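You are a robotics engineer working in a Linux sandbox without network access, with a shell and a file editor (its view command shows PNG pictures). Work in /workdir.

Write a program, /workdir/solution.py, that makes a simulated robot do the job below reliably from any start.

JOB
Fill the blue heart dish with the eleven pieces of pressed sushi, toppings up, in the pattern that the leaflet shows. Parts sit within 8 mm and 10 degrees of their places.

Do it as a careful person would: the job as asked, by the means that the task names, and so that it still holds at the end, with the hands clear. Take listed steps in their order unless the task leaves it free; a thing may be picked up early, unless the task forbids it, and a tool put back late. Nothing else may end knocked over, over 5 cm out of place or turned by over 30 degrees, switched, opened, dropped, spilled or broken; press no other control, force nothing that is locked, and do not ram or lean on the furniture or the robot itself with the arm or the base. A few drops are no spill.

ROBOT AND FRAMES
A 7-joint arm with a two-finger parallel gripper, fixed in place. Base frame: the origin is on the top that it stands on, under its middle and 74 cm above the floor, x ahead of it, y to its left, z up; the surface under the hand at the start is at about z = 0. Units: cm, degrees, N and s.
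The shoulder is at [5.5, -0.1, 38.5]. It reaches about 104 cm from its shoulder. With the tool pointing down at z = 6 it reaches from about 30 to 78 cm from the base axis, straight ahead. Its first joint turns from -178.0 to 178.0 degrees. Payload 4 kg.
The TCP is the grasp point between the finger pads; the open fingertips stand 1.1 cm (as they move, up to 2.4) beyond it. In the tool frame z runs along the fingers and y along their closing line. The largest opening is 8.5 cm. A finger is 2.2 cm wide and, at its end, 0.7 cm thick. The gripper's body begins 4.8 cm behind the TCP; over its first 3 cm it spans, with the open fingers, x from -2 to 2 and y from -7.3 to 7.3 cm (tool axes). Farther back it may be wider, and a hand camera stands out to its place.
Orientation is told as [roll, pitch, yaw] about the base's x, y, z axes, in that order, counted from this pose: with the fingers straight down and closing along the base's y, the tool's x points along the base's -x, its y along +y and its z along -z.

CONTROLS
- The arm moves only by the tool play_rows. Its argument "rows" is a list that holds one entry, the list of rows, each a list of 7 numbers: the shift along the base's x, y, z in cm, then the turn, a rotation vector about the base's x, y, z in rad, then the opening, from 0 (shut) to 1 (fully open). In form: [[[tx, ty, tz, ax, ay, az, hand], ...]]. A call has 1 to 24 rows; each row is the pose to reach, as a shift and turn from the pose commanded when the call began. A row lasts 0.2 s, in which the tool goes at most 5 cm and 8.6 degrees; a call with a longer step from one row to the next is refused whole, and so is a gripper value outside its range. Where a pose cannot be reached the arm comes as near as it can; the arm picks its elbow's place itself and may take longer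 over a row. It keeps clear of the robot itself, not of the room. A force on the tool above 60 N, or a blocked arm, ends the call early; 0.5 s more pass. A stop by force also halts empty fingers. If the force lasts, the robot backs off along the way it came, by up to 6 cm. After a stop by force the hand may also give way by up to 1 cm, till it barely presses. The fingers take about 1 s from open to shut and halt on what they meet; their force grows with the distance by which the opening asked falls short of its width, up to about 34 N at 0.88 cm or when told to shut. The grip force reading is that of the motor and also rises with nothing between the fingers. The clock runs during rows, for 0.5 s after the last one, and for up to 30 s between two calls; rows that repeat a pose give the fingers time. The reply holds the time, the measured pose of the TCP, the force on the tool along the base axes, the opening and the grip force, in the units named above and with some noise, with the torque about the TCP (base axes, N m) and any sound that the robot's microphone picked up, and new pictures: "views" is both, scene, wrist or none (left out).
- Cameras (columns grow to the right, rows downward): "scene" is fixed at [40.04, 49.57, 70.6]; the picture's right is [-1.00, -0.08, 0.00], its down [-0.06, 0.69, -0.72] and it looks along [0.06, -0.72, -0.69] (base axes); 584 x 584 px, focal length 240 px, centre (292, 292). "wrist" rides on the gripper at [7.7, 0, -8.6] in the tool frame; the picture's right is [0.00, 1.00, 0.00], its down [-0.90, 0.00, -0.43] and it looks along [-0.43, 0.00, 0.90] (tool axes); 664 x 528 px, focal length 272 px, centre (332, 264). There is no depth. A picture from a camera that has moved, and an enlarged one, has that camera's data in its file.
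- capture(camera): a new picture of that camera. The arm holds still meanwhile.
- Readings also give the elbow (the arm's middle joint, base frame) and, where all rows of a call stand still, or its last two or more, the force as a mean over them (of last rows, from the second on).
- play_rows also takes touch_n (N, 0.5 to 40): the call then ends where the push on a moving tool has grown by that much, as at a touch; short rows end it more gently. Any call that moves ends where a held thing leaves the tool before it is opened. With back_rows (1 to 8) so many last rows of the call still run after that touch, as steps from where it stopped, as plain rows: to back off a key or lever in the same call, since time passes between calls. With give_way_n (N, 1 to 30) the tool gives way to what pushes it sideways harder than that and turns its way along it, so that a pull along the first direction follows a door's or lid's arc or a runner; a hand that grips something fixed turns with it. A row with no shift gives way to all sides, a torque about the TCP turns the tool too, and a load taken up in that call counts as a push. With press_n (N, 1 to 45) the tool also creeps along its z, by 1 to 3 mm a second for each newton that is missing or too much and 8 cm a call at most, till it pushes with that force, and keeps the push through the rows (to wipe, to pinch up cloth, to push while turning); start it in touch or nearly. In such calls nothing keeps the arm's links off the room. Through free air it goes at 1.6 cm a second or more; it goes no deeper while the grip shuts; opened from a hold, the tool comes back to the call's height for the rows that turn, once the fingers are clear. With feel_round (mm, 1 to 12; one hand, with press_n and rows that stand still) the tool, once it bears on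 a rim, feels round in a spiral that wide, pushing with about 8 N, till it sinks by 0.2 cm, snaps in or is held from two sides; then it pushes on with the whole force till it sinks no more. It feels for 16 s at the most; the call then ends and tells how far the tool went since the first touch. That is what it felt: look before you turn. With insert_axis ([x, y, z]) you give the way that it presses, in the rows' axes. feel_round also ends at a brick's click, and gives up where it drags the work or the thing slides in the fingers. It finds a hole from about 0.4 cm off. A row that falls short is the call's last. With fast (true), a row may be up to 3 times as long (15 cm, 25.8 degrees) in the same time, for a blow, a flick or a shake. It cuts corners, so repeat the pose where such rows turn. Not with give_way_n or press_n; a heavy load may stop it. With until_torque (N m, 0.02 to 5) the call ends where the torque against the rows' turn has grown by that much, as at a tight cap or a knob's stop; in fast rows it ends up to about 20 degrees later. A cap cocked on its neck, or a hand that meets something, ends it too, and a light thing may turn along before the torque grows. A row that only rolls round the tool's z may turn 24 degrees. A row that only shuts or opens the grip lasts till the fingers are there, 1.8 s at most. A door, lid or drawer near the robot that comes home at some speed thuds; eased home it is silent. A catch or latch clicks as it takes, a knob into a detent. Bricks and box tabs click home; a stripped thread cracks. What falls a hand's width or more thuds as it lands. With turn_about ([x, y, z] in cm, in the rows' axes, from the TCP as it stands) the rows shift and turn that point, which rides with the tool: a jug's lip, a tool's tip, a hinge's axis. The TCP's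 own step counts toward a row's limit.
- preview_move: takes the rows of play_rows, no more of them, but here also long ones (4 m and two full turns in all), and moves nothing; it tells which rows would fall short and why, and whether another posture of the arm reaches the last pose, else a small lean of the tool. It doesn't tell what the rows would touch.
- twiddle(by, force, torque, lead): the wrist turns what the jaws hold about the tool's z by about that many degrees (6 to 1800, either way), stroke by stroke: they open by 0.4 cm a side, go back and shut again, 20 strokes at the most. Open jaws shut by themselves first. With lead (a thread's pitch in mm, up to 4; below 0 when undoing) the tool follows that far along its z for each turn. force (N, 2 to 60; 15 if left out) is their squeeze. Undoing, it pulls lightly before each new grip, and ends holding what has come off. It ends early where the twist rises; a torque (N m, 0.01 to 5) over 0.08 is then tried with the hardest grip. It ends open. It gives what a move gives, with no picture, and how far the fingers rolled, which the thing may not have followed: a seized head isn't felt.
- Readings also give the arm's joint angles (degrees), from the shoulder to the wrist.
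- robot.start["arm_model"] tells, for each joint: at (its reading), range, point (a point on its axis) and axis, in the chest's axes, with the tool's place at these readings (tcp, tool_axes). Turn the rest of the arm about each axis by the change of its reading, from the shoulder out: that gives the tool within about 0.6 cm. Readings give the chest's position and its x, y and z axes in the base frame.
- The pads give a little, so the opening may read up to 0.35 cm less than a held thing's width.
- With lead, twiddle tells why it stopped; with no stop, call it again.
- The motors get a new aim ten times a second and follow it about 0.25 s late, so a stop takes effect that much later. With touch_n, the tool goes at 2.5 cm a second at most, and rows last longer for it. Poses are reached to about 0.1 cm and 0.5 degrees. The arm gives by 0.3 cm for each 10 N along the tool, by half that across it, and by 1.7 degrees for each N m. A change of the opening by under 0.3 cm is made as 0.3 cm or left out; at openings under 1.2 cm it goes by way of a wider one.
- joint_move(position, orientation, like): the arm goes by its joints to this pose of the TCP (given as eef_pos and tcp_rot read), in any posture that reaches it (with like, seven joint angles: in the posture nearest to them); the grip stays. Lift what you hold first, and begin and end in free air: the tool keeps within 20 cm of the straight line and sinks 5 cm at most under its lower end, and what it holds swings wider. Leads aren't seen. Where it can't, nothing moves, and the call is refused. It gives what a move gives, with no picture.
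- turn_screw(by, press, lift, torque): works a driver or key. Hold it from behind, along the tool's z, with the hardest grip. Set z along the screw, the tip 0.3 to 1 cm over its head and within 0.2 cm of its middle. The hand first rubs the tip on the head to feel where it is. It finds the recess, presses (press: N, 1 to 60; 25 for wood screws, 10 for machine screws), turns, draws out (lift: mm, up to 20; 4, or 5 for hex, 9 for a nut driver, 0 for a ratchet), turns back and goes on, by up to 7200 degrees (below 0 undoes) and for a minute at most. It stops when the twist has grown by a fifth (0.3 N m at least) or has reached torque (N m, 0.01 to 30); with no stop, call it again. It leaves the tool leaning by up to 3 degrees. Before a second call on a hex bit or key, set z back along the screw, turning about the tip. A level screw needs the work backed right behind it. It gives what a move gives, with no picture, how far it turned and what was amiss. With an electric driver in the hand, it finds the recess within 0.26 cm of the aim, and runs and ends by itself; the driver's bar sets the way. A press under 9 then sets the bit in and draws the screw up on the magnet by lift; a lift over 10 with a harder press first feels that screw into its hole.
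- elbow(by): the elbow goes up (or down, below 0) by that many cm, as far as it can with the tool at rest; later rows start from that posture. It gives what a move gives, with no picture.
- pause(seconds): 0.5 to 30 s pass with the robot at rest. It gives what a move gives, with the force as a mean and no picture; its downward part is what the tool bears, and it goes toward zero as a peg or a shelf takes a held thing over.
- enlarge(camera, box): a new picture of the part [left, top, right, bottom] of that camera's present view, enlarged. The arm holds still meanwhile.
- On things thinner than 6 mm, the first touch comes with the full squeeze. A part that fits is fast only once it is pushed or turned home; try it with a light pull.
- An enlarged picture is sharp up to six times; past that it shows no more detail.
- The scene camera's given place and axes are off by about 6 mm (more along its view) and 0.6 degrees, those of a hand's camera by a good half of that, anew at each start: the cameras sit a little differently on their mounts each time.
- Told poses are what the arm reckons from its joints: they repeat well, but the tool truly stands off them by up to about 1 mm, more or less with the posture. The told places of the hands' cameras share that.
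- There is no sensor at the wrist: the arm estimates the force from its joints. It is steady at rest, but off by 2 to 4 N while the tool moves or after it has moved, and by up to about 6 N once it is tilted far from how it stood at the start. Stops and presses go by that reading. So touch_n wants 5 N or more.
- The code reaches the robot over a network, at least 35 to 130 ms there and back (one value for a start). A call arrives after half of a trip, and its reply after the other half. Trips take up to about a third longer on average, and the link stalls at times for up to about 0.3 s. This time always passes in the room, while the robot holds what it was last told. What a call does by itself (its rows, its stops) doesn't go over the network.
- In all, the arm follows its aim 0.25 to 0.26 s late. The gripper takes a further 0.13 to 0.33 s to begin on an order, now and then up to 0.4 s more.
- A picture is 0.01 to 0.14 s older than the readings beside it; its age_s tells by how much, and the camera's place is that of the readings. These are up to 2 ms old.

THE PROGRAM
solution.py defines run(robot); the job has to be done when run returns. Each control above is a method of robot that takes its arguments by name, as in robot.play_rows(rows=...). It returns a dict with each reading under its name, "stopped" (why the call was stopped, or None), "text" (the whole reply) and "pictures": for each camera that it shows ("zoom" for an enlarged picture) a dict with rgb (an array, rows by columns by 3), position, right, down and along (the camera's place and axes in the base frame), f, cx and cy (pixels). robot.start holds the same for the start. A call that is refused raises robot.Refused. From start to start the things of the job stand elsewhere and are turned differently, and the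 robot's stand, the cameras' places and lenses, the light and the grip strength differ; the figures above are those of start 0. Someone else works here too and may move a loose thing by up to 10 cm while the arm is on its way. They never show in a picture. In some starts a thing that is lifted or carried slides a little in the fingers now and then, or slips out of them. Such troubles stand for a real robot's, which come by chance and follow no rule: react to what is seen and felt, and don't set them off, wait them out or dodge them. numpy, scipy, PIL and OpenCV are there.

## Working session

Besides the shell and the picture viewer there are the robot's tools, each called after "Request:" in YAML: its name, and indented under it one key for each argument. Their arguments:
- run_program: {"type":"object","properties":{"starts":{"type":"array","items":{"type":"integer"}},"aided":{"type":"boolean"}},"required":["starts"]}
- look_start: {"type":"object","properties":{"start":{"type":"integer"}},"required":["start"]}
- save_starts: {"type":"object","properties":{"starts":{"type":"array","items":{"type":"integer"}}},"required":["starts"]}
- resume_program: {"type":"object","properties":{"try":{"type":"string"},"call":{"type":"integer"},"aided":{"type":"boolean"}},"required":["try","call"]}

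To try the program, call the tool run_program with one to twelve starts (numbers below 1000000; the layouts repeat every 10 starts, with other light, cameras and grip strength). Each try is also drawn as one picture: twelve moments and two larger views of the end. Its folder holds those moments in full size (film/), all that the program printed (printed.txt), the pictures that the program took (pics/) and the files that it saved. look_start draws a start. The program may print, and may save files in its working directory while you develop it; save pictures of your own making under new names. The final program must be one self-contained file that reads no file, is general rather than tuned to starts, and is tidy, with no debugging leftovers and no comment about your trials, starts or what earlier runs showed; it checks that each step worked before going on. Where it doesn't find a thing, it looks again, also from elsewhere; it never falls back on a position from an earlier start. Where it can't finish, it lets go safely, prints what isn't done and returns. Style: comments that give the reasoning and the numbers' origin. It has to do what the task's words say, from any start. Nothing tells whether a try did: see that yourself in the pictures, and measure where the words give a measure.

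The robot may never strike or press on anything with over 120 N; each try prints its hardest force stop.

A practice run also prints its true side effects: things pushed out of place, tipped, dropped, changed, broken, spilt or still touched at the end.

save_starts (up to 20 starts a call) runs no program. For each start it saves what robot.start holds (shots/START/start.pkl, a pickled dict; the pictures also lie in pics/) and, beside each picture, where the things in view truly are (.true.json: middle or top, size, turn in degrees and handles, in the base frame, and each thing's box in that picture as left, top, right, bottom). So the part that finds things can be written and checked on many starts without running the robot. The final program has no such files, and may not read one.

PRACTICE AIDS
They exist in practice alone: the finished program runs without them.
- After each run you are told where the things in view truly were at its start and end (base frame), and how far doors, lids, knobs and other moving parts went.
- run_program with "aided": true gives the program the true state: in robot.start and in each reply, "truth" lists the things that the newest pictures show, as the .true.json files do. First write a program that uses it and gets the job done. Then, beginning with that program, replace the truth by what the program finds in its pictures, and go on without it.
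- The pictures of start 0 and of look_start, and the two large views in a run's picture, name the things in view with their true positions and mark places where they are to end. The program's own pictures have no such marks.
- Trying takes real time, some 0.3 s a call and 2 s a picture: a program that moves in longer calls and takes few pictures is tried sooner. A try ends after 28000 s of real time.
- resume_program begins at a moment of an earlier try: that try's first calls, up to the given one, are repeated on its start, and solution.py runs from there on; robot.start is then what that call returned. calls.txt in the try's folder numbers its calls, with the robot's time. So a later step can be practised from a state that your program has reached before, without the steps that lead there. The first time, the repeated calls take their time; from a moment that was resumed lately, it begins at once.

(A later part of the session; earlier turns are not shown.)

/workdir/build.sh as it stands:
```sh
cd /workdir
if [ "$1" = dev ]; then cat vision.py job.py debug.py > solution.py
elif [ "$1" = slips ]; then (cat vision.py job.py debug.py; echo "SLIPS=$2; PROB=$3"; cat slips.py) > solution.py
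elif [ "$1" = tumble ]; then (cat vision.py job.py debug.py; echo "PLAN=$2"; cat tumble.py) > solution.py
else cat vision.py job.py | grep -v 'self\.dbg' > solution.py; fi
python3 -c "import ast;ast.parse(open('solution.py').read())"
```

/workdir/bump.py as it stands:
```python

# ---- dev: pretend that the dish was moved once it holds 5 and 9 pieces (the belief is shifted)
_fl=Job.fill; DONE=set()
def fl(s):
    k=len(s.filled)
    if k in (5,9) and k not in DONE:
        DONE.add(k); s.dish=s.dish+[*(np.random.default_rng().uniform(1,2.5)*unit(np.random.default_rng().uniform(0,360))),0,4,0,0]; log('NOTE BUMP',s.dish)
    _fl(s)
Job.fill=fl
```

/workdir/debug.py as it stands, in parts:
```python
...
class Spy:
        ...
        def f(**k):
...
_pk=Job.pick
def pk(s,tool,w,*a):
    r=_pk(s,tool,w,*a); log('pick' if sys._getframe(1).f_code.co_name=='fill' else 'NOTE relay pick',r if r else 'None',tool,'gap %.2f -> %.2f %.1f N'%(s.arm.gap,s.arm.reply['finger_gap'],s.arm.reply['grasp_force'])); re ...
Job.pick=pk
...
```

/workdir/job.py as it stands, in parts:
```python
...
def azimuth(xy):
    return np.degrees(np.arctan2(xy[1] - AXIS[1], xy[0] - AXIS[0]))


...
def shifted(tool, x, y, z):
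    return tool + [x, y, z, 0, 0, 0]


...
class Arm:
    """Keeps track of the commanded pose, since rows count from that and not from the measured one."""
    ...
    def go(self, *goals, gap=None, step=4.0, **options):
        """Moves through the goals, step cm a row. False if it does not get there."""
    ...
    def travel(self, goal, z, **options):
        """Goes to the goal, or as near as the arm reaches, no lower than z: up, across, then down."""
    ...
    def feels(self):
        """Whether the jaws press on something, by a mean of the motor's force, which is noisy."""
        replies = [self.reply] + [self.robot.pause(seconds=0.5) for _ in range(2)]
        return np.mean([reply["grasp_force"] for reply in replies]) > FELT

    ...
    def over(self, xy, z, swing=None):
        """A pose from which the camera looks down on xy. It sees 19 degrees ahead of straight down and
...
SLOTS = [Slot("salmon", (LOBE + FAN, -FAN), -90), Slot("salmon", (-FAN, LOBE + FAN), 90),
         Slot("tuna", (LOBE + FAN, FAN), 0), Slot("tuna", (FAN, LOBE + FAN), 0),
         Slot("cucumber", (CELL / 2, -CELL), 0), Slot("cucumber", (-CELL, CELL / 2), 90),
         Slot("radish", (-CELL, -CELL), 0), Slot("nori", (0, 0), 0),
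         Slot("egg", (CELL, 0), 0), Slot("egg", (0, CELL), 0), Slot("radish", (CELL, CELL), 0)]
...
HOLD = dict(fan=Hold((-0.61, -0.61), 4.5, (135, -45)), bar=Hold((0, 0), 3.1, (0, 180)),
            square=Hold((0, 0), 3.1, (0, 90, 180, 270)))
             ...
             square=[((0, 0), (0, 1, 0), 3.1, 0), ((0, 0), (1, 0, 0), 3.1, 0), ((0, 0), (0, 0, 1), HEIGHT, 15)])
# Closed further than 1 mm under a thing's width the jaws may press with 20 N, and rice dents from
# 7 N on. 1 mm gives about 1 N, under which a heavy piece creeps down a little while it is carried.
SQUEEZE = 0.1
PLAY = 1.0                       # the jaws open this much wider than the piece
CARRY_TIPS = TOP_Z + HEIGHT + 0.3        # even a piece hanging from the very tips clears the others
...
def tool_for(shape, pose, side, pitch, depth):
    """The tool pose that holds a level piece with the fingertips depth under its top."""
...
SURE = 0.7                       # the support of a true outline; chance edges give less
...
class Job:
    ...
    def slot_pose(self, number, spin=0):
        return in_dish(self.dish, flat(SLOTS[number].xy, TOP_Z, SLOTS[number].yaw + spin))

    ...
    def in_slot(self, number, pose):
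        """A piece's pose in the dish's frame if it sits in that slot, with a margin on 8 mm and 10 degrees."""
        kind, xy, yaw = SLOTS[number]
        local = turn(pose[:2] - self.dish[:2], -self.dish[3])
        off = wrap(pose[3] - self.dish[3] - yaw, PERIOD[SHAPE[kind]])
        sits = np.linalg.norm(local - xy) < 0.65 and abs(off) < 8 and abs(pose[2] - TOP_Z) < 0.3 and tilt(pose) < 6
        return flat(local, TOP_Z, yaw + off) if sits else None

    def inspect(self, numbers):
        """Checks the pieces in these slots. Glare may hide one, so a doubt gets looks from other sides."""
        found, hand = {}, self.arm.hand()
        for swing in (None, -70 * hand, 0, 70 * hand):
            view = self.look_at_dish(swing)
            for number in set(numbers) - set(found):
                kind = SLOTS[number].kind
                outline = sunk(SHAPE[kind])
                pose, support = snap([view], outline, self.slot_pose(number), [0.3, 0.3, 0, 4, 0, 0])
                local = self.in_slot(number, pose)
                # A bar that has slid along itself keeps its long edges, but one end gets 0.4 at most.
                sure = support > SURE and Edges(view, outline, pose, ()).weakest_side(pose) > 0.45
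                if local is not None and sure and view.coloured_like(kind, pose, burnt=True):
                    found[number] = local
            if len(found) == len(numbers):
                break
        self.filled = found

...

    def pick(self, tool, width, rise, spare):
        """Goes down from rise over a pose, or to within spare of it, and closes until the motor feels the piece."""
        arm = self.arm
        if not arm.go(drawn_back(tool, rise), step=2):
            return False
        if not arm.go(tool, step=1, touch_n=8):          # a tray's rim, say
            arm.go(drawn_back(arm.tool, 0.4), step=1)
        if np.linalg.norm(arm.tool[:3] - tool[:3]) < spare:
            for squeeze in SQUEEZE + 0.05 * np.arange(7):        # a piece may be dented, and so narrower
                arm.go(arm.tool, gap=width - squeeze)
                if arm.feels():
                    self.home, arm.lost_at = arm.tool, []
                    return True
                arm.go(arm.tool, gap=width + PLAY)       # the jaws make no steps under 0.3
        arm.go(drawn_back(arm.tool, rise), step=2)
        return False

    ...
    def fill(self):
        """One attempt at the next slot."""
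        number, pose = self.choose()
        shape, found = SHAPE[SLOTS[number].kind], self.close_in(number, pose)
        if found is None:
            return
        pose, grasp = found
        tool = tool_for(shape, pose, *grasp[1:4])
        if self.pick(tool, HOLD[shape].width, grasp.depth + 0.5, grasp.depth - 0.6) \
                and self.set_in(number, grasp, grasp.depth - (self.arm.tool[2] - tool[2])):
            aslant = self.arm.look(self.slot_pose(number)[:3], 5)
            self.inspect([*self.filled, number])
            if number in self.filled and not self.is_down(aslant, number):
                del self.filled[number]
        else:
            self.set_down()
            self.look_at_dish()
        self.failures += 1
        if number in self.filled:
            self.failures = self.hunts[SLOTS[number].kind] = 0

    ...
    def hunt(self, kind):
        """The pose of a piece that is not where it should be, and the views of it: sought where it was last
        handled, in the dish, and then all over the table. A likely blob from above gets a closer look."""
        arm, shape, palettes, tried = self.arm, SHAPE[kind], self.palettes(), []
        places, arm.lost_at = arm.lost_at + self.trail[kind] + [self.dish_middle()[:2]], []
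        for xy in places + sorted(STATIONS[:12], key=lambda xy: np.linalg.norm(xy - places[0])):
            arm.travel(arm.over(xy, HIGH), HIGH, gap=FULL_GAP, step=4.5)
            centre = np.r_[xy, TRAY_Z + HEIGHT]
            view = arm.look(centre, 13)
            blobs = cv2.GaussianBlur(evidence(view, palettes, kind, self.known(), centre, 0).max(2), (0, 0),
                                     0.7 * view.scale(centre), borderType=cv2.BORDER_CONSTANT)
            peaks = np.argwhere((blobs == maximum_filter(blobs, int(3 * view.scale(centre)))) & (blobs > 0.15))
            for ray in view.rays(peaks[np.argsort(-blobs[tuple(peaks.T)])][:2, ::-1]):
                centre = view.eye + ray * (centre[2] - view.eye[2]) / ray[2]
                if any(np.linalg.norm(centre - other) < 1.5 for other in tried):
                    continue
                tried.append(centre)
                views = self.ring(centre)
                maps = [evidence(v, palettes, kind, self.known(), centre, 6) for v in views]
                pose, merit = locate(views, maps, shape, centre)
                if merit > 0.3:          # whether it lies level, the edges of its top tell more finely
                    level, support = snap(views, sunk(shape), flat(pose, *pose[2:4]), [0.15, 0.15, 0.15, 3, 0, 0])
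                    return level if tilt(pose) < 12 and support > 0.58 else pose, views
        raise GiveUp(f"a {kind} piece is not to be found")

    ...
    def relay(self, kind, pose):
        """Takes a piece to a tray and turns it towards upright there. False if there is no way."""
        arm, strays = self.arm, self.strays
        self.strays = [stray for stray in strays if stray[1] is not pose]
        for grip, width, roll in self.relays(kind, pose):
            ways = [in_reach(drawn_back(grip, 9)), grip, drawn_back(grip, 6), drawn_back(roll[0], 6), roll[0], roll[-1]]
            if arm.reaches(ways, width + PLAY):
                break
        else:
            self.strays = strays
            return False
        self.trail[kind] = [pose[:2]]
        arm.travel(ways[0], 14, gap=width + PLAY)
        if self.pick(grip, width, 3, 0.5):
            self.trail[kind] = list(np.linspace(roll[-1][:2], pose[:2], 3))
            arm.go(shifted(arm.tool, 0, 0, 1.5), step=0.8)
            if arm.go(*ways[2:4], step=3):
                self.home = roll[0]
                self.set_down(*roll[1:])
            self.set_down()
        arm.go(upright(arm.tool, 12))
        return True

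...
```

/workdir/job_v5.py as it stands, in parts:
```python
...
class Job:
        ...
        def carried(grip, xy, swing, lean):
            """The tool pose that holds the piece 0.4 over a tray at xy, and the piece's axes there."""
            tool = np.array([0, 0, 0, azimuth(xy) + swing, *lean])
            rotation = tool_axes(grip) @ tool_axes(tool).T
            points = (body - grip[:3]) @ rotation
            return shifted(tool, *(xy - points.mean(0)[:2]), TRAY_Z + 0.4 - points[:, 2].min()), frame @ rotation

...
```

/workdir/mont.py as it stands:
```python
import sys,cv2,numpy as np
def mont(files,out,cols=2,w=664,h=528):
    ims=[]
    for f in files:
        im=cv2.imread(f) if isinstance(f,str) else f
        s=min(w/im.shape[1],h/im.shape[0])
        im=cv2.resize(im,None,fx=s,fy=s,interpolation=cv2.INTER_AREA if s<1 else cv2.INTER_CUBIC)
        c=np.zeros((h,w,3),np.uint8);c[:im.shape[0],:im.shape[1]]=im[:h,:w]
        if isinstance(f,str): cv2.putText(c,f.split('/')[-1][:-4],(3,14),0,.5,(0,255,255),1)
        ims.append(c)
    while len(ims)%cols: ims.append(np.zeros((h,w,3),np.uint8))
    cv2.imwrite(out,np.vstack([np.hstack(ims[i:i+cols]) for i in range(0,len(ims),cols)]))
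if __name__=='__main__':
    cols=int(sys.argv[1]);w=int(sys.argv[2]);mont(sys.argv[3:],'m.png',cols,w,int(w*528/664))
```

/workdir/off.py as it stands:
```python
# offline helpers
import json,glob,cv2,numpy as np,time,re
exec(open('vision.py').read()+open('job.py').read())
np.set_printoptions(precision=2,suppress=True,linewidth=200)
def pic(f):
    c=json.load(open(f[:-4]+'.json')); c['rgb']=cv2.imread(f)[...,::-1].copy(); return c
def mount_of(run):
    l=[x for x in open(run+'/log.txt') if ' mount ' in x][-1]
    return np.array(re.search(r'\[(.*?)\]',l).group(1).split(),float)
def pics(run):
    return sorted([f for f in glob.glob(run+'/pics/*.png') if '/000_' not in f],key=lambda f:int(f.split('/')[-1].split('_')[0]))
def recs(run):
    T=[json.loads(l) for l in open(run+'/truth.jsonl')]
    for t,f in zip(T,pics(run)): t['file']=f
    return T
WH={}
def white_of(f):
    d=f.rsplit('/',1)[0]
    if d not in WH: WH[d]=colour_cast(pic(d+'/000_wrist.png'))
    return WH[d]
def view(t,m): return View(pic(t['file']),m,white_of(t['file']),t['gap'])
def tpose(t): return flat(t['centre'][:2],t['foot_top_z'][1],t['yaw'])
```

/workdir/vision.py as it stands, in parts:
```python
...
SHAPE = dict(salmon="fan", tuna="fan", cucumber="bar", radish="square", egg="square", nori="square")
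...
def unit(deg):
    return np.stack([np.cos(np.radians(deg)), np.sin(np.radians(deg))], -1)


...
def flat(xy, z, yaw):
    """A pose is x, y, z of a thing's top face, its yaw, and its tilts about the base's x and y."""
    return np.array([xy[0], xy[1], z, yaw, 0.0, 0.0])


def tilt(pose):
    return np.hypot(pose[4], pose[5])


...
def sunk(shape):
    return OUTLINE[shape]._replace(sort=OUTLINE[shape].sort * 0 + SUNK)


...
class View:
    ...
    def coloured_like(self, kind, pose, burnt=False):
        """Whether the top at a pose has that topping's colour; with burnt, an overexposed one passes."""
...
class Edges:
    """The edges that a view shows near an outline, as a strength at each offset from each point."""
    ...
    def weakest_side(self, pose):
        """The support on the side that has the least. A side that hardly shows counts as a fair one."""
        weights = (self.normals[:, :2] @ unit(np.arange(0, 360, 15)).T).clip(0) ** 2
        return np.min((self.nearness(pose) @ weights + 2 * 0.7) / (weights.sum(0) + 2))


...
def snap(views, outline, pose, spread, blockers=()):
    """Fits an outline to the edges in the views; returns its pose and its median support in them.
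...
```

```bash
cd /workdir && cat > exp3.py <<'EOF'

def run(robot):
    np.set_printoptions(precision=2,suppress=True,linewidth=200)
    arm=Arm(robot); F=open('log.txt','w')
    def log(*a): print(*a,file=F,flush=True)
    def truth(): return [t for t in robot.capture(camera='wrist')['truth'] if t['name'].split()[0] in SHAPE]
    arm.travel(arm.over(np.array([52.,10]),32,0),32)
    T=[t for t in truth() if t['centre'][0]>40]
    T=[t for t in T if 'cucumber' in t['name']]+[t for t in T if 'fan' in t['name']]
    for t in T:
        shape=SHAPE[t['name'].split()[0]]; W=HOLD[shape].width; xy0=np.array(t['centre'][:2])
        for d in (PLAN if shape=='bar' else PLANF):
            pose=flat(t['centre'][:2],t['foot_top_z'][1],t['yaw'])
            tool=min((tool_for(shape,pose,s,0,1.6) for s in HOLD[shape].sides),key=lambda q:abs(q[3]-azimuth(q)))
            arm.travel(shifted(tool,0,0,4),8,gap=W+PLAY); arm.go(tool,step=1.5); arm.go(arm.tool,gap=W-d)
            R=[arm.reply]+[robot.pause(seconds=.5) for _ in range(2)]
            up=shifted(tool,0,0,3.5); arm.go(shifted(tool,0,0,1),step=1); arm.go(up,step=3)
            far=shifted(up,*(5*unit(azimuth(up)+180)),0)
            arm.go(far,up,far,up,far,up,step=3)
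            u=min([u for u in truth() if u['name']==t['name']],key=lambda u:np.linalg.norm(u['centre'][:2]-xy0))
            slid=t['centre'][2]+3.5-u['centre'][2]
            log(shape,d,'gap',np.array([r['finger_gap'] for r in R]),'F',np.array([r['grasp_force'] for r in R]),'slid %.1f'%slid,u['size'],'end',arm.reply['finger_gap'],arm.reply['grasp_force'])
            if slid<2: arm.go(shifted(tool,0,0,max(0,slid)+.05),step=1)
            arm.go(arm.tool,arm.tool,gap=W+PLAY); arm.go(shifted(tool,0,0,10))
            t=min([u for u in truth() if u['name']==t['name']],key=lambda u:np.linalg.norm(u['centre'][:2]-xy0))
            if t['tilt']>5 or t['foot_top_z'][1]>2.9: log('fallen',t); break
EOF
(cat vision.py job.py; echo "PLAN=[.1,.1,.15,.15,.15,.2,.2,.2]; PLANF=[.1,.15,.15,.15,.2,.2]"; cat exp3.py) > solution.py
```

```text
(no output)
```

Request:
run_program:
  starts: [409,308,133,305]
  aided: true

```text
start 409: the program ran to its end; ended at 309 s after 262 calls; force stops 0; side effects: none; picture: runs/057_start409/film.png
truly, at the start (base frame, cm): heart dish middle [37.2, -5.1, 1.1], turned -130.0 degrees; salmon sushi fan middle [56.3, 4.3, 1.6], turned -130.0 degrees; salmon sushi fan middle [14.8, -15.5, 1.6], turned -56.0 degrees; tuna sushi fan middle [18.0, -34.2, 1.6], turned -136.0 degrees; tuna sushi fan middle [54.2, 23.1, 1.6], turned -45.0 degrees; cucumber sushi bar middle [51.4, 11.3, 1.6], turned -136.0 degrees; cucumber sushi bar middle [8.3, -23.9, 1.6], turned -50.0 degrees; radish sushi square middle [64.2, 11.3, 1.6], turned -132.0 degrees; radish sushi square middle [25.5, -27.1, 1.6], turned -142.0 degrees; egg sushi square middle [45.9, 16.8, 1.6], turned -150.0 degrees; egg sushi square middle [19.7, -21.7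, 1.6], turned -124.0 degrees; nori sushi square middle [59.4, 17.4, 1.6], turned -137.0 degrees; sushi heart leaflet middle [55.6, -23.5, 13.3], turned -136.0 degrees; brown sushi tray middle [16.2, -24.6, 0.7], turned -136.0 degrees
truly, at the end (base frame, cm): heart dish middle [37.2, -5.1, 1.1], turned -130.0 degrees; salmon sushi fan middle [56.4, 4.2, 1.6], turned -130.0 degrees; salmon sushi fan middle [14.8, -15.5, 1.6], turned -56.0 degrees; tuna sushi fan middle [18.0, -34.2, 1.6], turned -136.0 degrees; tuna sushi fan middle [54.2, 22.9, 1.6], turned -45.0 degrees; cucumber sushi bar middle [48.1, 10.3, 1.6], turned -134.0 degrees; cucumber sushi bar middle [8.3, -23.9, 1.6], turned -50.0 degrees; radish sushi square middle [64.2, 11.3, 1.6], turned -132.0 degrees; radish sushi square middle [25.5, -27.1, 1.6], turned -142.0 degrees; egg sushi square middle [45.9, 16.8, 1.6], turned -150.0 degrees; egg sushi square middle [19.7, -21.7, 1.6], turned -124.0 degrees; nori sushi square middle [59.4, 17.4, 1.6], turned -137.0 degrees; steel sushi tray middle [55.0, 14.0, 0.7], turned -140.0 degrees; napkin middle [68.4, 31.4, 2.3], its own corners [[67.9, 29.7, 0.1], [76.0, 26.1, 0.2], [65.5, 36.9, 5.3], [64.8, 41.2, 0.1]], 15% lying open

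start 308: the program ran to its end; ended at 295 s after 265 calls; force stops 0; side effects: none; picture: runs/057_start308/film.png
truly, at the start (base frame, cm): heart dish middle [35.8, -5.2, 1.1], turned -163.0 degrees; salmon sushi fan middle [55.9, 4.1, 1.6], turned -127.0 degrees; salmon sushi fan middle [15.7, -16.3, 1.6], turned -57.0 degrees; tuna sushi fan middle [18.7, -35.1, 1.6], turned -137.0 degrees; tuna sushi fan middle [52.8, 22.7, 1.6], turned -42.0 degrees; cucumber sushi bar middle [50.6, 10.9, 1.6], turned -133.0 degrees; cucumber sushi bar middle [9.1, -24.7, 1.6], turned -51.0 degrees; radish sushi square middle [63.4, 11.4, 1.6], turned -129.0 degrees; radish sushi square middle [26.3, -28.0, 1.6], turned -143.0 degrees; egg sushi square middle [44.9, 16.0, 1.6], turned -147.0 degrees; egg sushi square middle [20.5, -22.6, 1.6], turned -125.0 degrees; nori sushi square middle [58.3, 17.3, 1.6], turned -134.0 degrees; sushi heart leaflet middle [59.0, -21.7, 13.3], turned -135.0 degrees
truly, at the end (base frame, cm): heart dish middle [35.8, -5.2, 1.1], turned -163.0 degrees; salmon sushi fan middle [52.7, 4.6, 1.6], turned -129.0 degrees; salmon sushi fan middle [15.7, -16.3, 1.6], turned -57.0 degrees; tuna sushi fan middle [18.7, -35.1, 1.6], turned -137.0 degrees; tuna sushi fan middle [52.6, 22.7, 1.6], turned -42.0 degrees; cucumber sushi bar middle [49.9, 11.6, 1.6], turned -133.0 degrees; cucumber sushi bar middle [9.1, -24.7, 1.6], turned -51.0 degrees; radish sushi square middle [63.4, 11.4, 1.6], turned -129.0 degrees; radish sushi square middle [26.3, -28.0, 1.6], turned -143.0 degrees; egg sushi square middle [44.9, 16.0, 1.6], turned -147.0 degrees; egg sushi square middle [20.5, -22.6, 1.6], turned -125.0 degrees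; nori sushi square middle [58.3, 17.4, 1.6], turned -134.0 degrees; steel sushi tray middle [54.1, 13.7, 0.7], turned -137.0 degrees; napkin middle [68.4, 31.4, 2.3], its own corners [[67.9, 29.7, 0.1], [76.0, 26.1, 0.2], [65.5, 36.9, 5.3], [64.8, 41.2, 0.1]], 15% lying open; sushi heart leaflet middle [59.0, -21.7, 13.3], turned -135.0 degrees

start 133: the program ran to its end; ended at 316 s after 263 calls; force stops 0; side effects: none; picture: runs/057_start133/film.png
truly, at the start (base frame, cm): heart dish middle [34.4, -5.0, 1.1], turned -141.0 degrees; salmon sushi fan middle [55.7, 4.5, 1.6], turned -130.0 degrees; salmon sushi fan middle [14.3, -16.1, 1.6], turned -54.0 degrees; tuna sushi fan middle [18.2, -34.7, 1.6], turned -134.0 degrees; tuna sushi fan middle [53.7, 23.3, 1.6], turned -45.0 degrees; cucumber sushi bar middle [50.8, 11.6, 1.6], turned -136.0 degrees; cucumber sushi bar middle [8.1, -24.7, 1.6], turned -48.0 degrees; radish sushi square middle [63.6, 11.5, 1.6], turned -132.0 degrees; radish sushi square middle [25.4, -27.3, 1.6], turned -140.0 degrees; egg sushi square middle [45.4, 17.0, 1.6], turned -150.0 degrees; egg sushi square middle [19.4, -22.1, 1.6], turned -122.0 degrees; nori sushi square middle [58.8, 17.7, 1.6], turned -137.0 degrees; sushi heart leaflet middle [58.6, -20.4, 13.3], turned -136.0 degrees; brown sushi tray middle [16.1, -25.2, 0.7], turned -134.0 degrees
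truly, at the end (base frame, cm): heart dish middle [34.4, -5.0, 1.1], turned -141.0 degrees; salmon sushi fan middle [55.7, 4.4, 1.6], turned -131.0 degrees; salmon sushi fan middle [14.3, -16.1, 1.6], turned -54.0 degrees; tuna sushi fan middle [18.2, -34.7, 1.6], turned -134.0 degrees; tuna sushi fan middle [53.5, 23.5, 1.6], turned -44.0 degrees; cucumber sushi bar middle [50.5, 11.8, 1.6], turned -137.0 degrees; cucumber sushi bar middle [8.1, -24.7, 1.6], turned -48.0 degrees; radish sushi square middle [63.6, 11.5, 1.6], turned -132.0 degrees; radish sushi square middle [25.4, -27.3, 1.6], turned -140.0 degrees; egg sushi square middle [45.4, 17.0, 1.6], turned -150.0 degrees; egg sushi square middle [19.4, -22.1, 1.6], turned -122.0 degrees; nori sushi square middle [58.8, 17.7, 1.6], turned -137.0 degrees; steel sushi tray middle [54.5, 14.3, 0.7], turned -140.0 degrees; napkin middle [68.4, 31.4, 2.3], its own corners [[67.9, 29.7, 0.1], [76.0, 26.1, 0.2], [65.6, 36.9, 5.3], [64.8, 41.1, 0.1]], 15% lying open; sushi heart leaflet middle [58.6, -20.4, 13.3], turned -136.0 degrees

start 305: the program ran to its end; ended at 298 s after 264 calls; force stops 0; side effects: none; picture: runs/057_start305/film.png
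truly, at the start (base frame, cm): heart dish middle [35.1, -8.5, 1.1], turned -131.0 degrees; salmon sushi fan middle [56.3, 4.2, 1.6], turned -128.0 degrees; salmon sushi fan middle [16.2, -15.7, 1.6], turned -56.0 degrees; tuna sushi fan middle [19.6, -34.4, 1.6], turned -136.0 degrees; tuna sushi fan middle [53.6, 22.9, 1.6], turned -43.0 degrees; cucumber sushi bar middle [51.2, 11.1, 1.6], turned -134.0 degrees; cucumber sushi bar middle [9.8, -24.2, 1.6], turned -50.0 degrees; radish sushi square middle [64.0, 11.4, 1.6], turned -130.0 degrees; radish sushi square middle [27.0, -27.1, 1.6], turned -142.0 degrees; egg sushi square middle [45.6, 16.3, 1.6], turned -148.0 degrees; egg sushi square middle [21.1, -21.9, 1.6], turned -124.0 degrees; nori sushi square middle [59.0, 17.4, 1.6], turned -135.0 degrees; steel sushi tray middle [54.8, 13.9, 0.7], turned -138.0 degrees; sushi heart leaflet middle [55.1, -22.5, 13.3], turned -135.0 degrees; napkin middle [68.4, 31.4, 2.3], its own corners [[67.9, 29.7, 0.1], [76.0, 26.1, 0.2], [65.6, 36.9, 5.3], [64.8, 41.1, 0.1]], 15% lying open
truly, at the end (base frame, cm): heart dish middle [35.1, -8.5, 1.1], turned -131.0 degrees; salmon sushi fan middle [56.1, 4.1, 1.6], turned -128.0 degrees; salmon sushi fan middle [16.2, -15.7, 1.6], turned -56.0 degrees; tuna sushi fan middle [19.6, -34.4, 1.6], turned -136.0 degrees; tuna sushi fan middle [53.7, 23.0, 1.6], turned -43.0 degrees; cucumber sushi bar middle [50.9, 11.3, 1.6], turned -134.0 degrees; cucumber sushi bar middle [9.8, -24.2, 1.6], turned -50.0 degrees; radish sushi square middle [64.0, 11.4, 1.6], turned -130.0 degrees; radish sushi square middle [27.0, -27.1, 1.6], turned -142.0 degrees; egg sushi square middle [45.5, 16.3, 1.6], turned -148.0 degrees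; egg sushi square middle [21.1, -21.9, 1.6], turned -124.0 degrees; nori sushi square middle [59.0, 17.4, 1.6], turned -135.0 degrees; steel sushi tray middle [54.8, 13.9, 0.7], turned -138.0 degrees; napkin middle [68.4, 31.4, 2.3], its own corners [[67.9, 29.7, 0.1], [76.0, 26.1, 0.2], [65.6, 36.9, 5.3], [64.8, 41.1, 0.1]], 15% lying open
```

```bash
cd /workdir; for d in runs/057*; do echo == $d; cut -c1-150 $d/log.txt; done
```

```text
== runs/057_start133
bar 0.1 gap [3.04 3.04 3.04] F [1.6 0.9 0.4] slid 1.3 [6.4, 3.1, 2.3] end 3.04 1.1
bar 0.1 gap [3.08 3.08 3.08] F [1.  1.1 1.6] slid 3.5 [6.4, 3.1, 2.3] end 3.04 0.0
bar 0.15 gap [3. 3. 3.] F [1.7 1.  1.1] slid 0.1 [6.4, 3.1, 2.3] end 2.96 0.6
bar 0.15 gap [3. 3. 3.] F [0.7 1.1 1.5] slid 0.2 [6.4, 3.1, 2.3] end 3.0 0.7
bar 0.15 gap [3.04 3.   3.04] F [1.2 0.2 1.1] slid 0.6 [6.4, 3.1, 2.3] end 3.04 0.9
bar 0.2 gap [2.96 2.96 2.96] F [1.2 1.1 1.4] slid 0.1 [6.4, 3.1, 2.3] end 2.96 1.2
bar 0.2 gap [2.56 2.92 2.92] F [19.1  0.   0.1] slid 3.5 [6.4, 3.1, 2.3] end 2.92 0.1
bar 0.2 gap [2.92 2.92 2.92] F [0.1 0.1 0.1] slid 3.5 [6.4, 3.1, 2.3] end 2.92 0.0
fan 0.1 gap [4.44 4.44 4.44] F [0.7 0.8 0.6] slid 0.2 [4.7, 4.7, 2.3] end 4.44 0.3
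fan 0.15 gap [4.36 4.36 4.36] F [1.  0.6 0.6] slid 0.1 [4.7, 4.7, 2.3] end 4.36 0.7
fan 0.15 gap [4.36 4.36 4.36] F [0.7 0.4 0.9] slid 0.0 [4.7, 4.7, 2.3] end 4.36 0.7
fan 0.15 gap [4.4 4.4 4.4] F [1.1 0.8 0.4] slid 0.0 [4.7, 4.7, 2.3] end 4.4 0.1
fan 0.2 gap [4.32 4.32 4.32] F [1.  1.  1.4] slid 0.1 [4.7, 4.7, 2.3] end 4.32 0.7
fan 0.2 gap [4.36 4.36 4.32] F [1.4 1.  1. ] slid 0.1 [4.7, 4.7, 2.3] end 4.32 1.3
fan 0.1 gap [4.44 4.44 4.44] F [0.6 0.7 0. ] slid 0.2 [4.7, 4.7, 2.3] end 4.44 0.5
fan 0.15 gap [4.36 4.36 4.36] F [1.9 0.6 1.2] slid 0.1 [4.7, 4.7, 2.3] end 4.36 0.3
fan 0.15 gap [4.4  4.36 4.36] F [1.3 0.4 0.3] slid 0.2 [4.7, 4.7, 2.3] end 4.36 1.0
fan 0.15 gap [4.4 4.4 4.4] F [0.6 0.4 0.8] slid 0.2 [4.7, 4.7, 2.3] end 4.4 1.1
fan 0.2 gap [4.32 4.32 4.32] F [1.  1.  0.7] slid 0.1 [4.7, 4.7, 2.3] end 4.32 0.6
fan 0.2 gap [4.36 4.36 4.36] F [1.  1.2 0.9] slid 0.1 [4.7, 4.7, 2.3] end 4.36 0.9
== runs/057_start305
bar 0.1 gap [3.04 3.04 3.04] F [1.  1.1 1. ] slid 0.3 [6.4, 3.1, 2.3] end 3.04 0.8
bar 0.1 gap [3.08 3.08 3.08] F [0.3 0.4 1. ] slid 0.0 [6.4, 3.1, 2.3] end 3.08 0.7
bar 0.15 gap [2.84 2.8  2.8 ] F [1.8 1.9 1.4] slid 0.1 [6.4, 3.1, 2.3] end 2.8 1.6
bar 0.15 gap [2.84 2.84 2.84] F [1.4 1.2 1.9] slid 0.1 [6.4, 3.1, 2.3] end 2.84 1.3
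bar 0.15 gap [2.96 2.96 2.96] F [1.  1.  0.9] slid 0.1 [6.4, 3.1, 2.3] end 2.96 0.7
bar 0.2 gap [2.84 2.84 2.84] F [1.8 1.7 1.6] slid 0.1 [6.4, 3.1, 2.3] end 2.84 1.7
bar 0.2 gap [2.36 2.92 2.92] F [0.  0.9 1. ] slid 0.2 [6.4, 3.1, 2.3] end 2.92 0.8
bar 0.2 gap [2.96 2.96 2.96] F [0.9 0.9 1.1] slid 0.2 [6.4, 3.1, 2.3] end 2.96 0.4
fan 0.1 gap [4.44 4.48 4.48] F [0.5 0.3 0.6] slid 0.0 [4.7, 4.7, 2.3] end 4.44 0.3
fan 0.15 gap [4.4 4.4 4.4] F [1.5 0.4 0.7] slid 0.1 [4.7, 4.7, 2.3] end 4.4 0.6
fan 0.15 gap [4.4 4.4 4.4] F [0.9 0.8 0.9] slid 0.1 [4.7, 4.7, 2.3] end 4.4 0.9
fan 0.15 gap [4.4 4.4 4.4] F [0.7 0.7 0.9] slid 0.0 [4.7, 4.7, 2.3] end 4.4 0.9
fan 0.2 gap [4.36 4.32 4.32] F [1.5 0.6 1.3] slid 0.1 [4.7, 4.7, 2.3] end 4.32 0.9
fan 0.2 gap [4.36 4.36 4.36] F [1.6 0.7 1.5] slid 0.1 [4.7, 4.7, 2.3] end 4.36 0.9
fan 0.1 gap [4.48 4.48 4.48] F [0.3 0.7 0.3] slid 0.1 [4.7, 4.7, 2.3] end 4.48 1.2
fan 0.15 gap [4.4 4.4 4.4] F [0.8 0.3 0.3] slid 0.1 [4.7, 4.7, 2.3] end 4.4 0.4
fan 0.15 gap [3.72 4.36 4.36] F [7.6 0.8 0.4] slid 0.1 [4.7, 4.7, 2.3] end 4.36 0.1
fan 0.15 gap [4.4 4.4 4.4] F [0.6 0.4 0.9] slid 0.1 [4.7, 4.7, 2.3] end 4.36 0.4
fan 0.2 gap [4.32 4.32 4.32] F [1.2 0.3 1.2] slid 0.1 [4.7, 4.7, 2.3] end 4.32 0.2
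fan 0.2 gap [4.36 4.32 4.32] F [0.9 0.5 1.2] slid 0.1 [4.7, 4.7, 2.3] end 4.32 1.5
== runs/057_start308
bar 0.1 gap [3.04 3.04 3.  ] F [1.4 0.7 1.1] slid 0.3 [6.4, 3.1, 2.3] end 3.0 0.9
bar 0.1 gap [3.04 3.04 3.04] F [0.7 1.  0.5] slid 0.5 [6.4, 3.1, 2.3] end 3.04 0.4
bar 0.15 gap [2.96 2.96 2.96] F [1.7 1.2 0.9] slid 0.0 [6.4, 3.1, 2.3] end 2.96 1.9
bar 0.15 gap [3. 3. 3.] F [0.6 1.1 1.6] slid 0.2 [6.4, 3.1, 2.3] end 3.0 0.8
bar 0.15 gap [3.04 3.04 3.  ] F [1.2 1.1 0.5] slid 0.6 [6.4, 3.1, 2.3] end 3.0 0.9
bar 0.2 gap [2.96 2.96 2.96] F [0.9 1.1 0.7] slid 0.1 [6.4, 3.1, 2.3] end 2.96 1.0
bar 0.2 gap [2.56 2.96 2.96] F [14.9  0.   0.2] slid 3.5 [6.4, 3.1, 2.3] end 2.96 0.1
bar 0.2 gap [2.96 2.96 2.96] F [0.4 0.5 0.1] slid 3.5 [6.4, 3.1, 2.3] end 2.96 0.0
fan 0.1 gap [4.47 4.47 4.47] F [0.2 0.6 0.5] slid 3.5 [4.7, 4.7, 2.3] end 4.43 0.1
fan 0.15 gap [4.41 4.37 4.37] F [1.1 0.7 0.6] slid 0.6 [4.7, 4.7, 2.3] end 4.37 0.3
fan 0.15 gap [4.41 4.41 4.41] F [0.9 1.  0.6] slid 0.1 [4.7, 4.7, 2.3] end 4.41 0.6
fan 0.15 gap [3.8  4.41 4.41] F [0.2 1.2 0.6] slid 0.1 [4.7, 4.7, 2.3] end 4.41 0.6
fan 0.2 gap [4.37 4.33 4.33] F [2.5 0.6 1.3] slid 0.1 [4.7, 4.7, 2.3] end 4.33 0.4
fan 0.2 gap [4.37 4.37 4.37] F [0.9 0.8 1. ] slid 0.1 [4.7, 4.7, 2.3] end 4.37 0.3
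fan 0.1 gap [4.47 4.47 4.47] F [0.6 0.8 0.1] slid 0.3 [4.7, 4.7, 2.3] end 4.43 0.4
fan 0.15 gap [4.41 4.41 4.41] F [0.8 0.3 0.7] slid 0.1 [4.7, 4.7, 2.3] end 4.37 0.0
fan 0.15 gap [4.41 4.41 4.41] F [1.  0.6 0.7] slid 0.1 [4.7, 4.7, 2.3] end 4.41 0.9
fan 0.15 gap [4.24 4.43 4.41] F [7.9 0.6 0. ] slid 0.2 [4.7, 4.7, 2.3] end 4.41 0.8
fan 0.2 gap [4.37 4.37 4.37] F [1.7 1.2 1. ] slid 0.1 [4.7, 4.7, 2.3] end 4.37 0.5
fan 0.2 gap [4.41 4.41 4.41] F [0.8 0.8 0.7] slid 0.2 [4.7, 4.7, 2.3] end 4.41 0.8
== runs/057_start409
bar 0.1 gap [3.04 3.   3.04] F [0.9 0.6 0.4] slid 3.5 [6.4, 3.1, 2.3] end 3.0 0.1
bar 0.1 gap [3.   3.04 3.  ] F [0.8 0.9 1.1] slid 0.6 [6.4, 3.1, 2.3] end 3.04 0.6
bar 0.15 gap [2.96 2.96 2.96] F [1.2 1.  1.1] slid 0.1 [6.4, 3.1, 2.3] end 2.96 1.0
bar 0.15 gap [3.   2.96 2.96] F [0.8 1.2 1. ] slid 0.1 [6.4, 3.1, 2.3] end 2.96 1.1
bar 0.15 gap [3. 3. 3.] F [0.1 1.1 1. ] slid 0.3 [6.4, 3.1, 2.3] end 3.0 0.9
bar 0.2 gap [2.93 2.93 2.93] F [1.3 0.6 1.1] slid 0.1 [6.4, 3.1, 2.3] end 2.93 0.9
bar 0.2 gap [2.79 2.79 2.79] F [2.1 2.4 1.8] slid 0.1 [6.4, 3.1, 2.3] end 2.79 1.7
bar 0.2 gap [2.93 2.93 2.93] F [0.9 0.8 1. ] slid 0.1 [6.4, 3.1, 2.3] end 2.93 0.8
fan 0.1 gap [4.45 4.45 4.45] F [0.3 0.3 0.9] slid 0.5 [4.7, 4.7, 2.3] end 4.45 0.5
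fan 0.15 gap [4.35 4.35 4.35] F [0.6 0.2 0.8] slid 0.1 [4.7, 4.7, 2.3] end 4.35 0.4
fan 0.15 gap [4.35 4.35 4.35] F [0.3 0.5 0.3] slid 0.1 [4.7, 4.7, 2.3] end 4.35 0.8
fan 0.15 gap [4.41 4.41 4.41] F [1.  0.8 0.5] slid 0.2 [4.7, 4.7, 2.3] end 4.41 0.6
fan 0.2 gap [4.31 4.31 4.31] F [1.5 0.8 0.7] slid 0.1 [4.7, 4.7, 2.3] end 4.31 0.7
fan 0.2 gap [4.31 4.31 4.31] F [1.4 0.4 0.7] slid 0.1 [4.7, 4.7, 2.3] end 4.31 0.7
fan 0.1 gap [4.45 4.45 4.45] F [0.9 0.6 0.8] slid 0.4 [4.7, 4.7, 2.3] end 4.45 0.2
fan 0.15 gap [4.35 4.35 4.35] F [1.  0.8 0.9] slid 0.1 [4.7, 4.7, 2.3] end 4.35 0.6
fan 0.15 gap [4.35 4.35 4.35] F [1.3 0.2 0.6] slid 0.1 [4.7, 4.7, 2.3] end 4.35 0.7
fan 0.15 gap [4.41 4.41 4.41] F [1.3 0.8 1.2] slid 0.2 [4.7, 4.7, 2.3] end 4.41 0.6
fan 0.2 gap [4.31 4.31 4.31] F [0.9 1.3 1.1] slid 0.1 [4.7, 4.7, 2.3] end 4.31 0.7
fan 0.2 gap [4.31 4.31 4.31] F [0.9 0.7 0.7] slid 0.0 [4.7, 4.7, 2.3] end 4.31 0.2
```

```bash
cd /workdir && cat > t55.py <<'EOF'
exec(open('off.py').read())
R='runs/056_start200'; T=recs(R); m=mount_of(R)
V=[t for t in T if t['tag']=='ring'][:5]; print([t['file'] for t in V]); views=[view(t,m) for t in V]
print(snap(views,sunk('square'),flat((26.2,-7.1),3.3,-74),[.15,.15,.15,3,0,0]))
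print([t['file'] for t in T if t['tag']=='look_at_dish'][-4:])
EOF
python3 t55.py; python3 mont.py 3 520 $(ls runs/056_start200/pics/23[0-6]_zoom.png | tail -4) $(ls runs/056_start200/pics/24[0-8]_zoom.png | head -2)
```

```text
['runs/056_start200/pics/271_zoom.png', 'runs/056_start200/pics/273_zoom.png', 'runs/056_start200/pics/275_zoom.png', 'runs/056_start200/pics/277_zoom.png', 'runs/056_start200/pics/279_zoom.png']
(array([ 26.26,  -7.05,   3.27, -74.58,   0.  ,   0.  ]), np.float64(0.7927161313384177))
['runs/056_start200/pics/260_zoom.png', 'runs/056_start200/pics/262_zoom.png', 'runs/056_start200/pics/264_zoom.png', 'runs/056_start200/pics/266_zoom.png']
```

View /workdir/m.png

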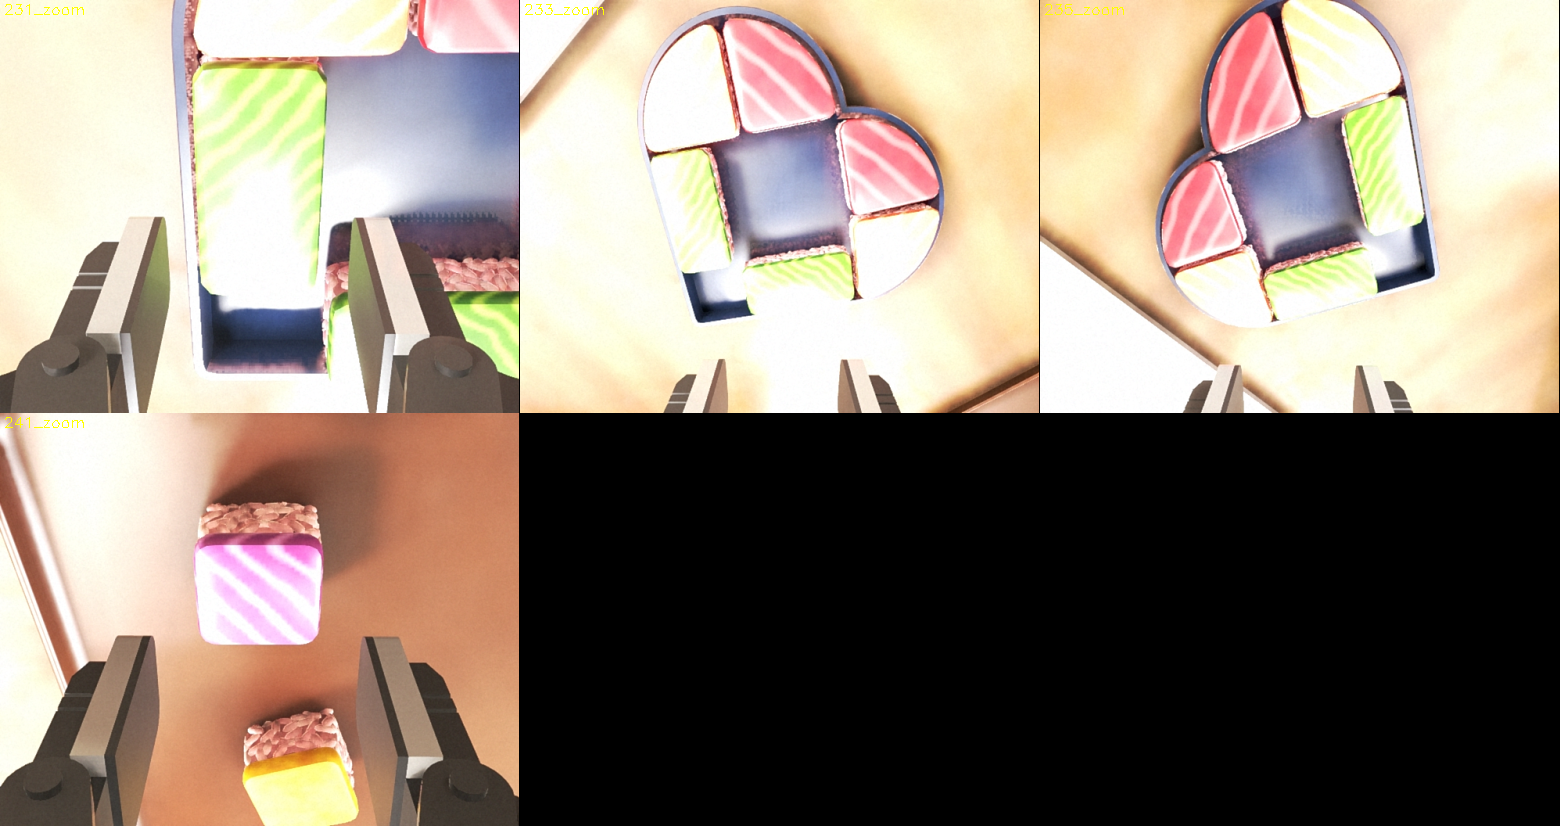

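```bash
cd /workdir && python3 - <<'EOF'
j=open('job.py').read()
def rep(s,a,b):
    assert s.count(a)==1,(s.count(a),a); return s.replace(a,b)
j=rep(j,'''# Closed further than 1 mm under a thing's width the jaws may press with 20 N, and rice dents from
# 7 N on. 1 mm gives about 1 N, under which a heavy piece creeps down a little while it is carried.
SQUEEZE = 0.1
''','''# Held more than 1 mm off the opening asked, the jaws press with 20 N, and rice dents from 7 N on. A piece
# gives by up to 1 mm at some 1 N, which holds a square; the others weigh twice as much and need a little more.
SQUEEZE = dict(fan=0.15, bar=0.15, square=0.1)
''')
j=rep(j,'''        """Whether the jaws press on something, by a mean of the motor's force, which is noisy."""
        replies = [self.reply] + [self.robot.pause(seconds=0.5) for _ in range(2)]
        return np.mean(''','''        """Whether the jaws press on something, by three readings of the motor's force, which is noisy."""
        replies = [self.reply] + [self.robot.pause(seconds=0.5) for _ in range(2)]
        return np.median(''')
j=rep(j,"def pick(self, tool, width, rise, spare):","def pick(self, shape, tool, width, rise, spare):")
j=rep(j,"for squeeze in SQUEEZE + 0.05 * np.arange(7):        # a piece may be dented, and so narrower","for squeeze in np.arange(SQUEEZE[shape], 0.41, 0.05):        # a piece may be dented, and so narrower")
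j=rep(j,"if self.pick(tool, HOLD[shape].width,","if self.pick(shape, tool, HOLD[shape].width,")
j=rep(j,"if self.pick(grip, width, 3, 0.5):","if self.pick(SHAPE[kind], grip, width, 3, 0.5):")
j=rep(j,'''                kind = SLOTS[number].kind
                outline = sunk(SHAPE[kind])
                pose, support = snap([view], outline, self.slot_pose(number), [0.3, 0.3, 0, 4, 0, 0])
                local = self.in_slot(number, pose)
                # A bar that has slid along itself keeps its long edges, but one end gets 0.4 at most.
                sure = support > SURE and Edges(view, outline, pose, ()).weakest_side(pose) > 0.45
                if local is not None and sure and view.coloured_like(kind, pose, burnt=True):
''','''                kind = SLOTS[number].kind
                pose, support = snap([view], sunk(SHAPE[kind]), self.slot_pose(number), [0.3, 0.3, 0, 4, 0, 0])
                local = self.in_slot(number, pose)
                # A bar that has slid along itself keeps its long edges, but one end gets 0.4 at most.
                slid = SHAPE[kind] == "bar" and Edges(view, sunk("bar"), pose, ()).weakest_side(pose) < 0.45
                if local is not None and support > SURE and not slid and view.coloured_like(kind, pose, burnt=True):
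''')
j=rep(j,'''                if merit > 0.3:          # whether it lies level, the edges of its top tell more finely
                    level, support = snap(views, sunk(shape), flat(pose, *pose[2:4]), [0.15, 0.15, 0.15, 3, 0, 0])
                    return level if tilt(pose) < 12 and support > 0.58 else pose, views
''','''                # Whether it lies level, the edges of its top tell more finely; they also vouch for a bleached one.
                level, support = snap(views, sunk(shape), flat(pose, *pose[2:4]), [0.15, 0.15, 0.15, 3, 0, 0])
                is_level = tilt(pose) < 12 and support > 0.58
                if merit > (0.1 if is_level and support > SURE else 0.3):
                    return level if is_level else pose, views
''')
open('job.py','w').write(j)
d=open('debug.py').read()
d=rep(d,"def pk(s,tool,w,*a):\n    r=_pk(s,tool,w,*a)","def pk(s,sh,tool,w,*a):\n    r=_pk(s,sh,tool,w,*a)")
open('debug.py','w').write(d)
EOF
grep -n "pick" tumble.py bump.py slips.py; awk 'length>120' vision.py job.py; bash build.sh dev; grep -h "NOTE locate" runs/0[45]*/log.txt | awk '{for(i=1;i<=NF;i++) if($i=="merit") m=$(i+1); if (m>0.0 && m<0.4) print}' | cut -c1-160
```

```text
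596.6 #365 NOTE locate [53.65  1.89  2.7 ] merit 0.37 tilt 90 tuna s [54.3, 2.2, 2.8] err [0.05 0.04 0.17] tilt 90
735.0 #200 NOTE locate [67.75 24.4   2.7 ] merit 0.03 tilt 164 nori s [59.7, 18.3, 1.6] err [9.37 8.22 0.87] tilt 0
616.8 #69 NOTE locate [56.35  3.27  2.7 ] merit 0.39 tilt 90 salmon [56.6, 3.4, 2.8] err [-0.01 -0.05  0.25] tilt 90
198.9 #94 NOTE locate [58.28  3.54  2.7 ] merit 0.39 tilt 7 radish [58.8, 4.4, 1.6] err [-0.17  0.    0.03] tilt 0
371.4 #248 NOTE locate [27.06 -7.17  2.7 ] merit 0.20 tilt 10 radish [26.4, -7.2, 2.0] err [-0.21  0.07  0.23] tilt 0
656.1 #394 NOTE locate [61.77 23.96  2.7 ] merit 0.17 tilt 6 nori s [53.5, 10.2, 1.6] err [ 7.07  9.74 -0.15] tilt 0
```

```bash
cd /workdir && cat > t55.py <<'EOF'
exec(open('off.py').read())
R='runs/056_start200'; T=recs(R); m=mount_of(R)
V=[t for t in T if t['tag']=='ring' and t['n']<=394][-5:]; views=[view(t,m) for t in V]
print(max((snap(views,sunk('square'),flat((60.57,19.94),2.6,y),[.15,.15,.15,3,0,0]) for y in range(0,90,6)),key=lambda f:f[1]))
EOF
python3 t55.py
```

```text
(array([60.44, 20.06,  2.63, 48.69,  0.  ,  0.  ]), np.float64(0.3339980253763184))
```

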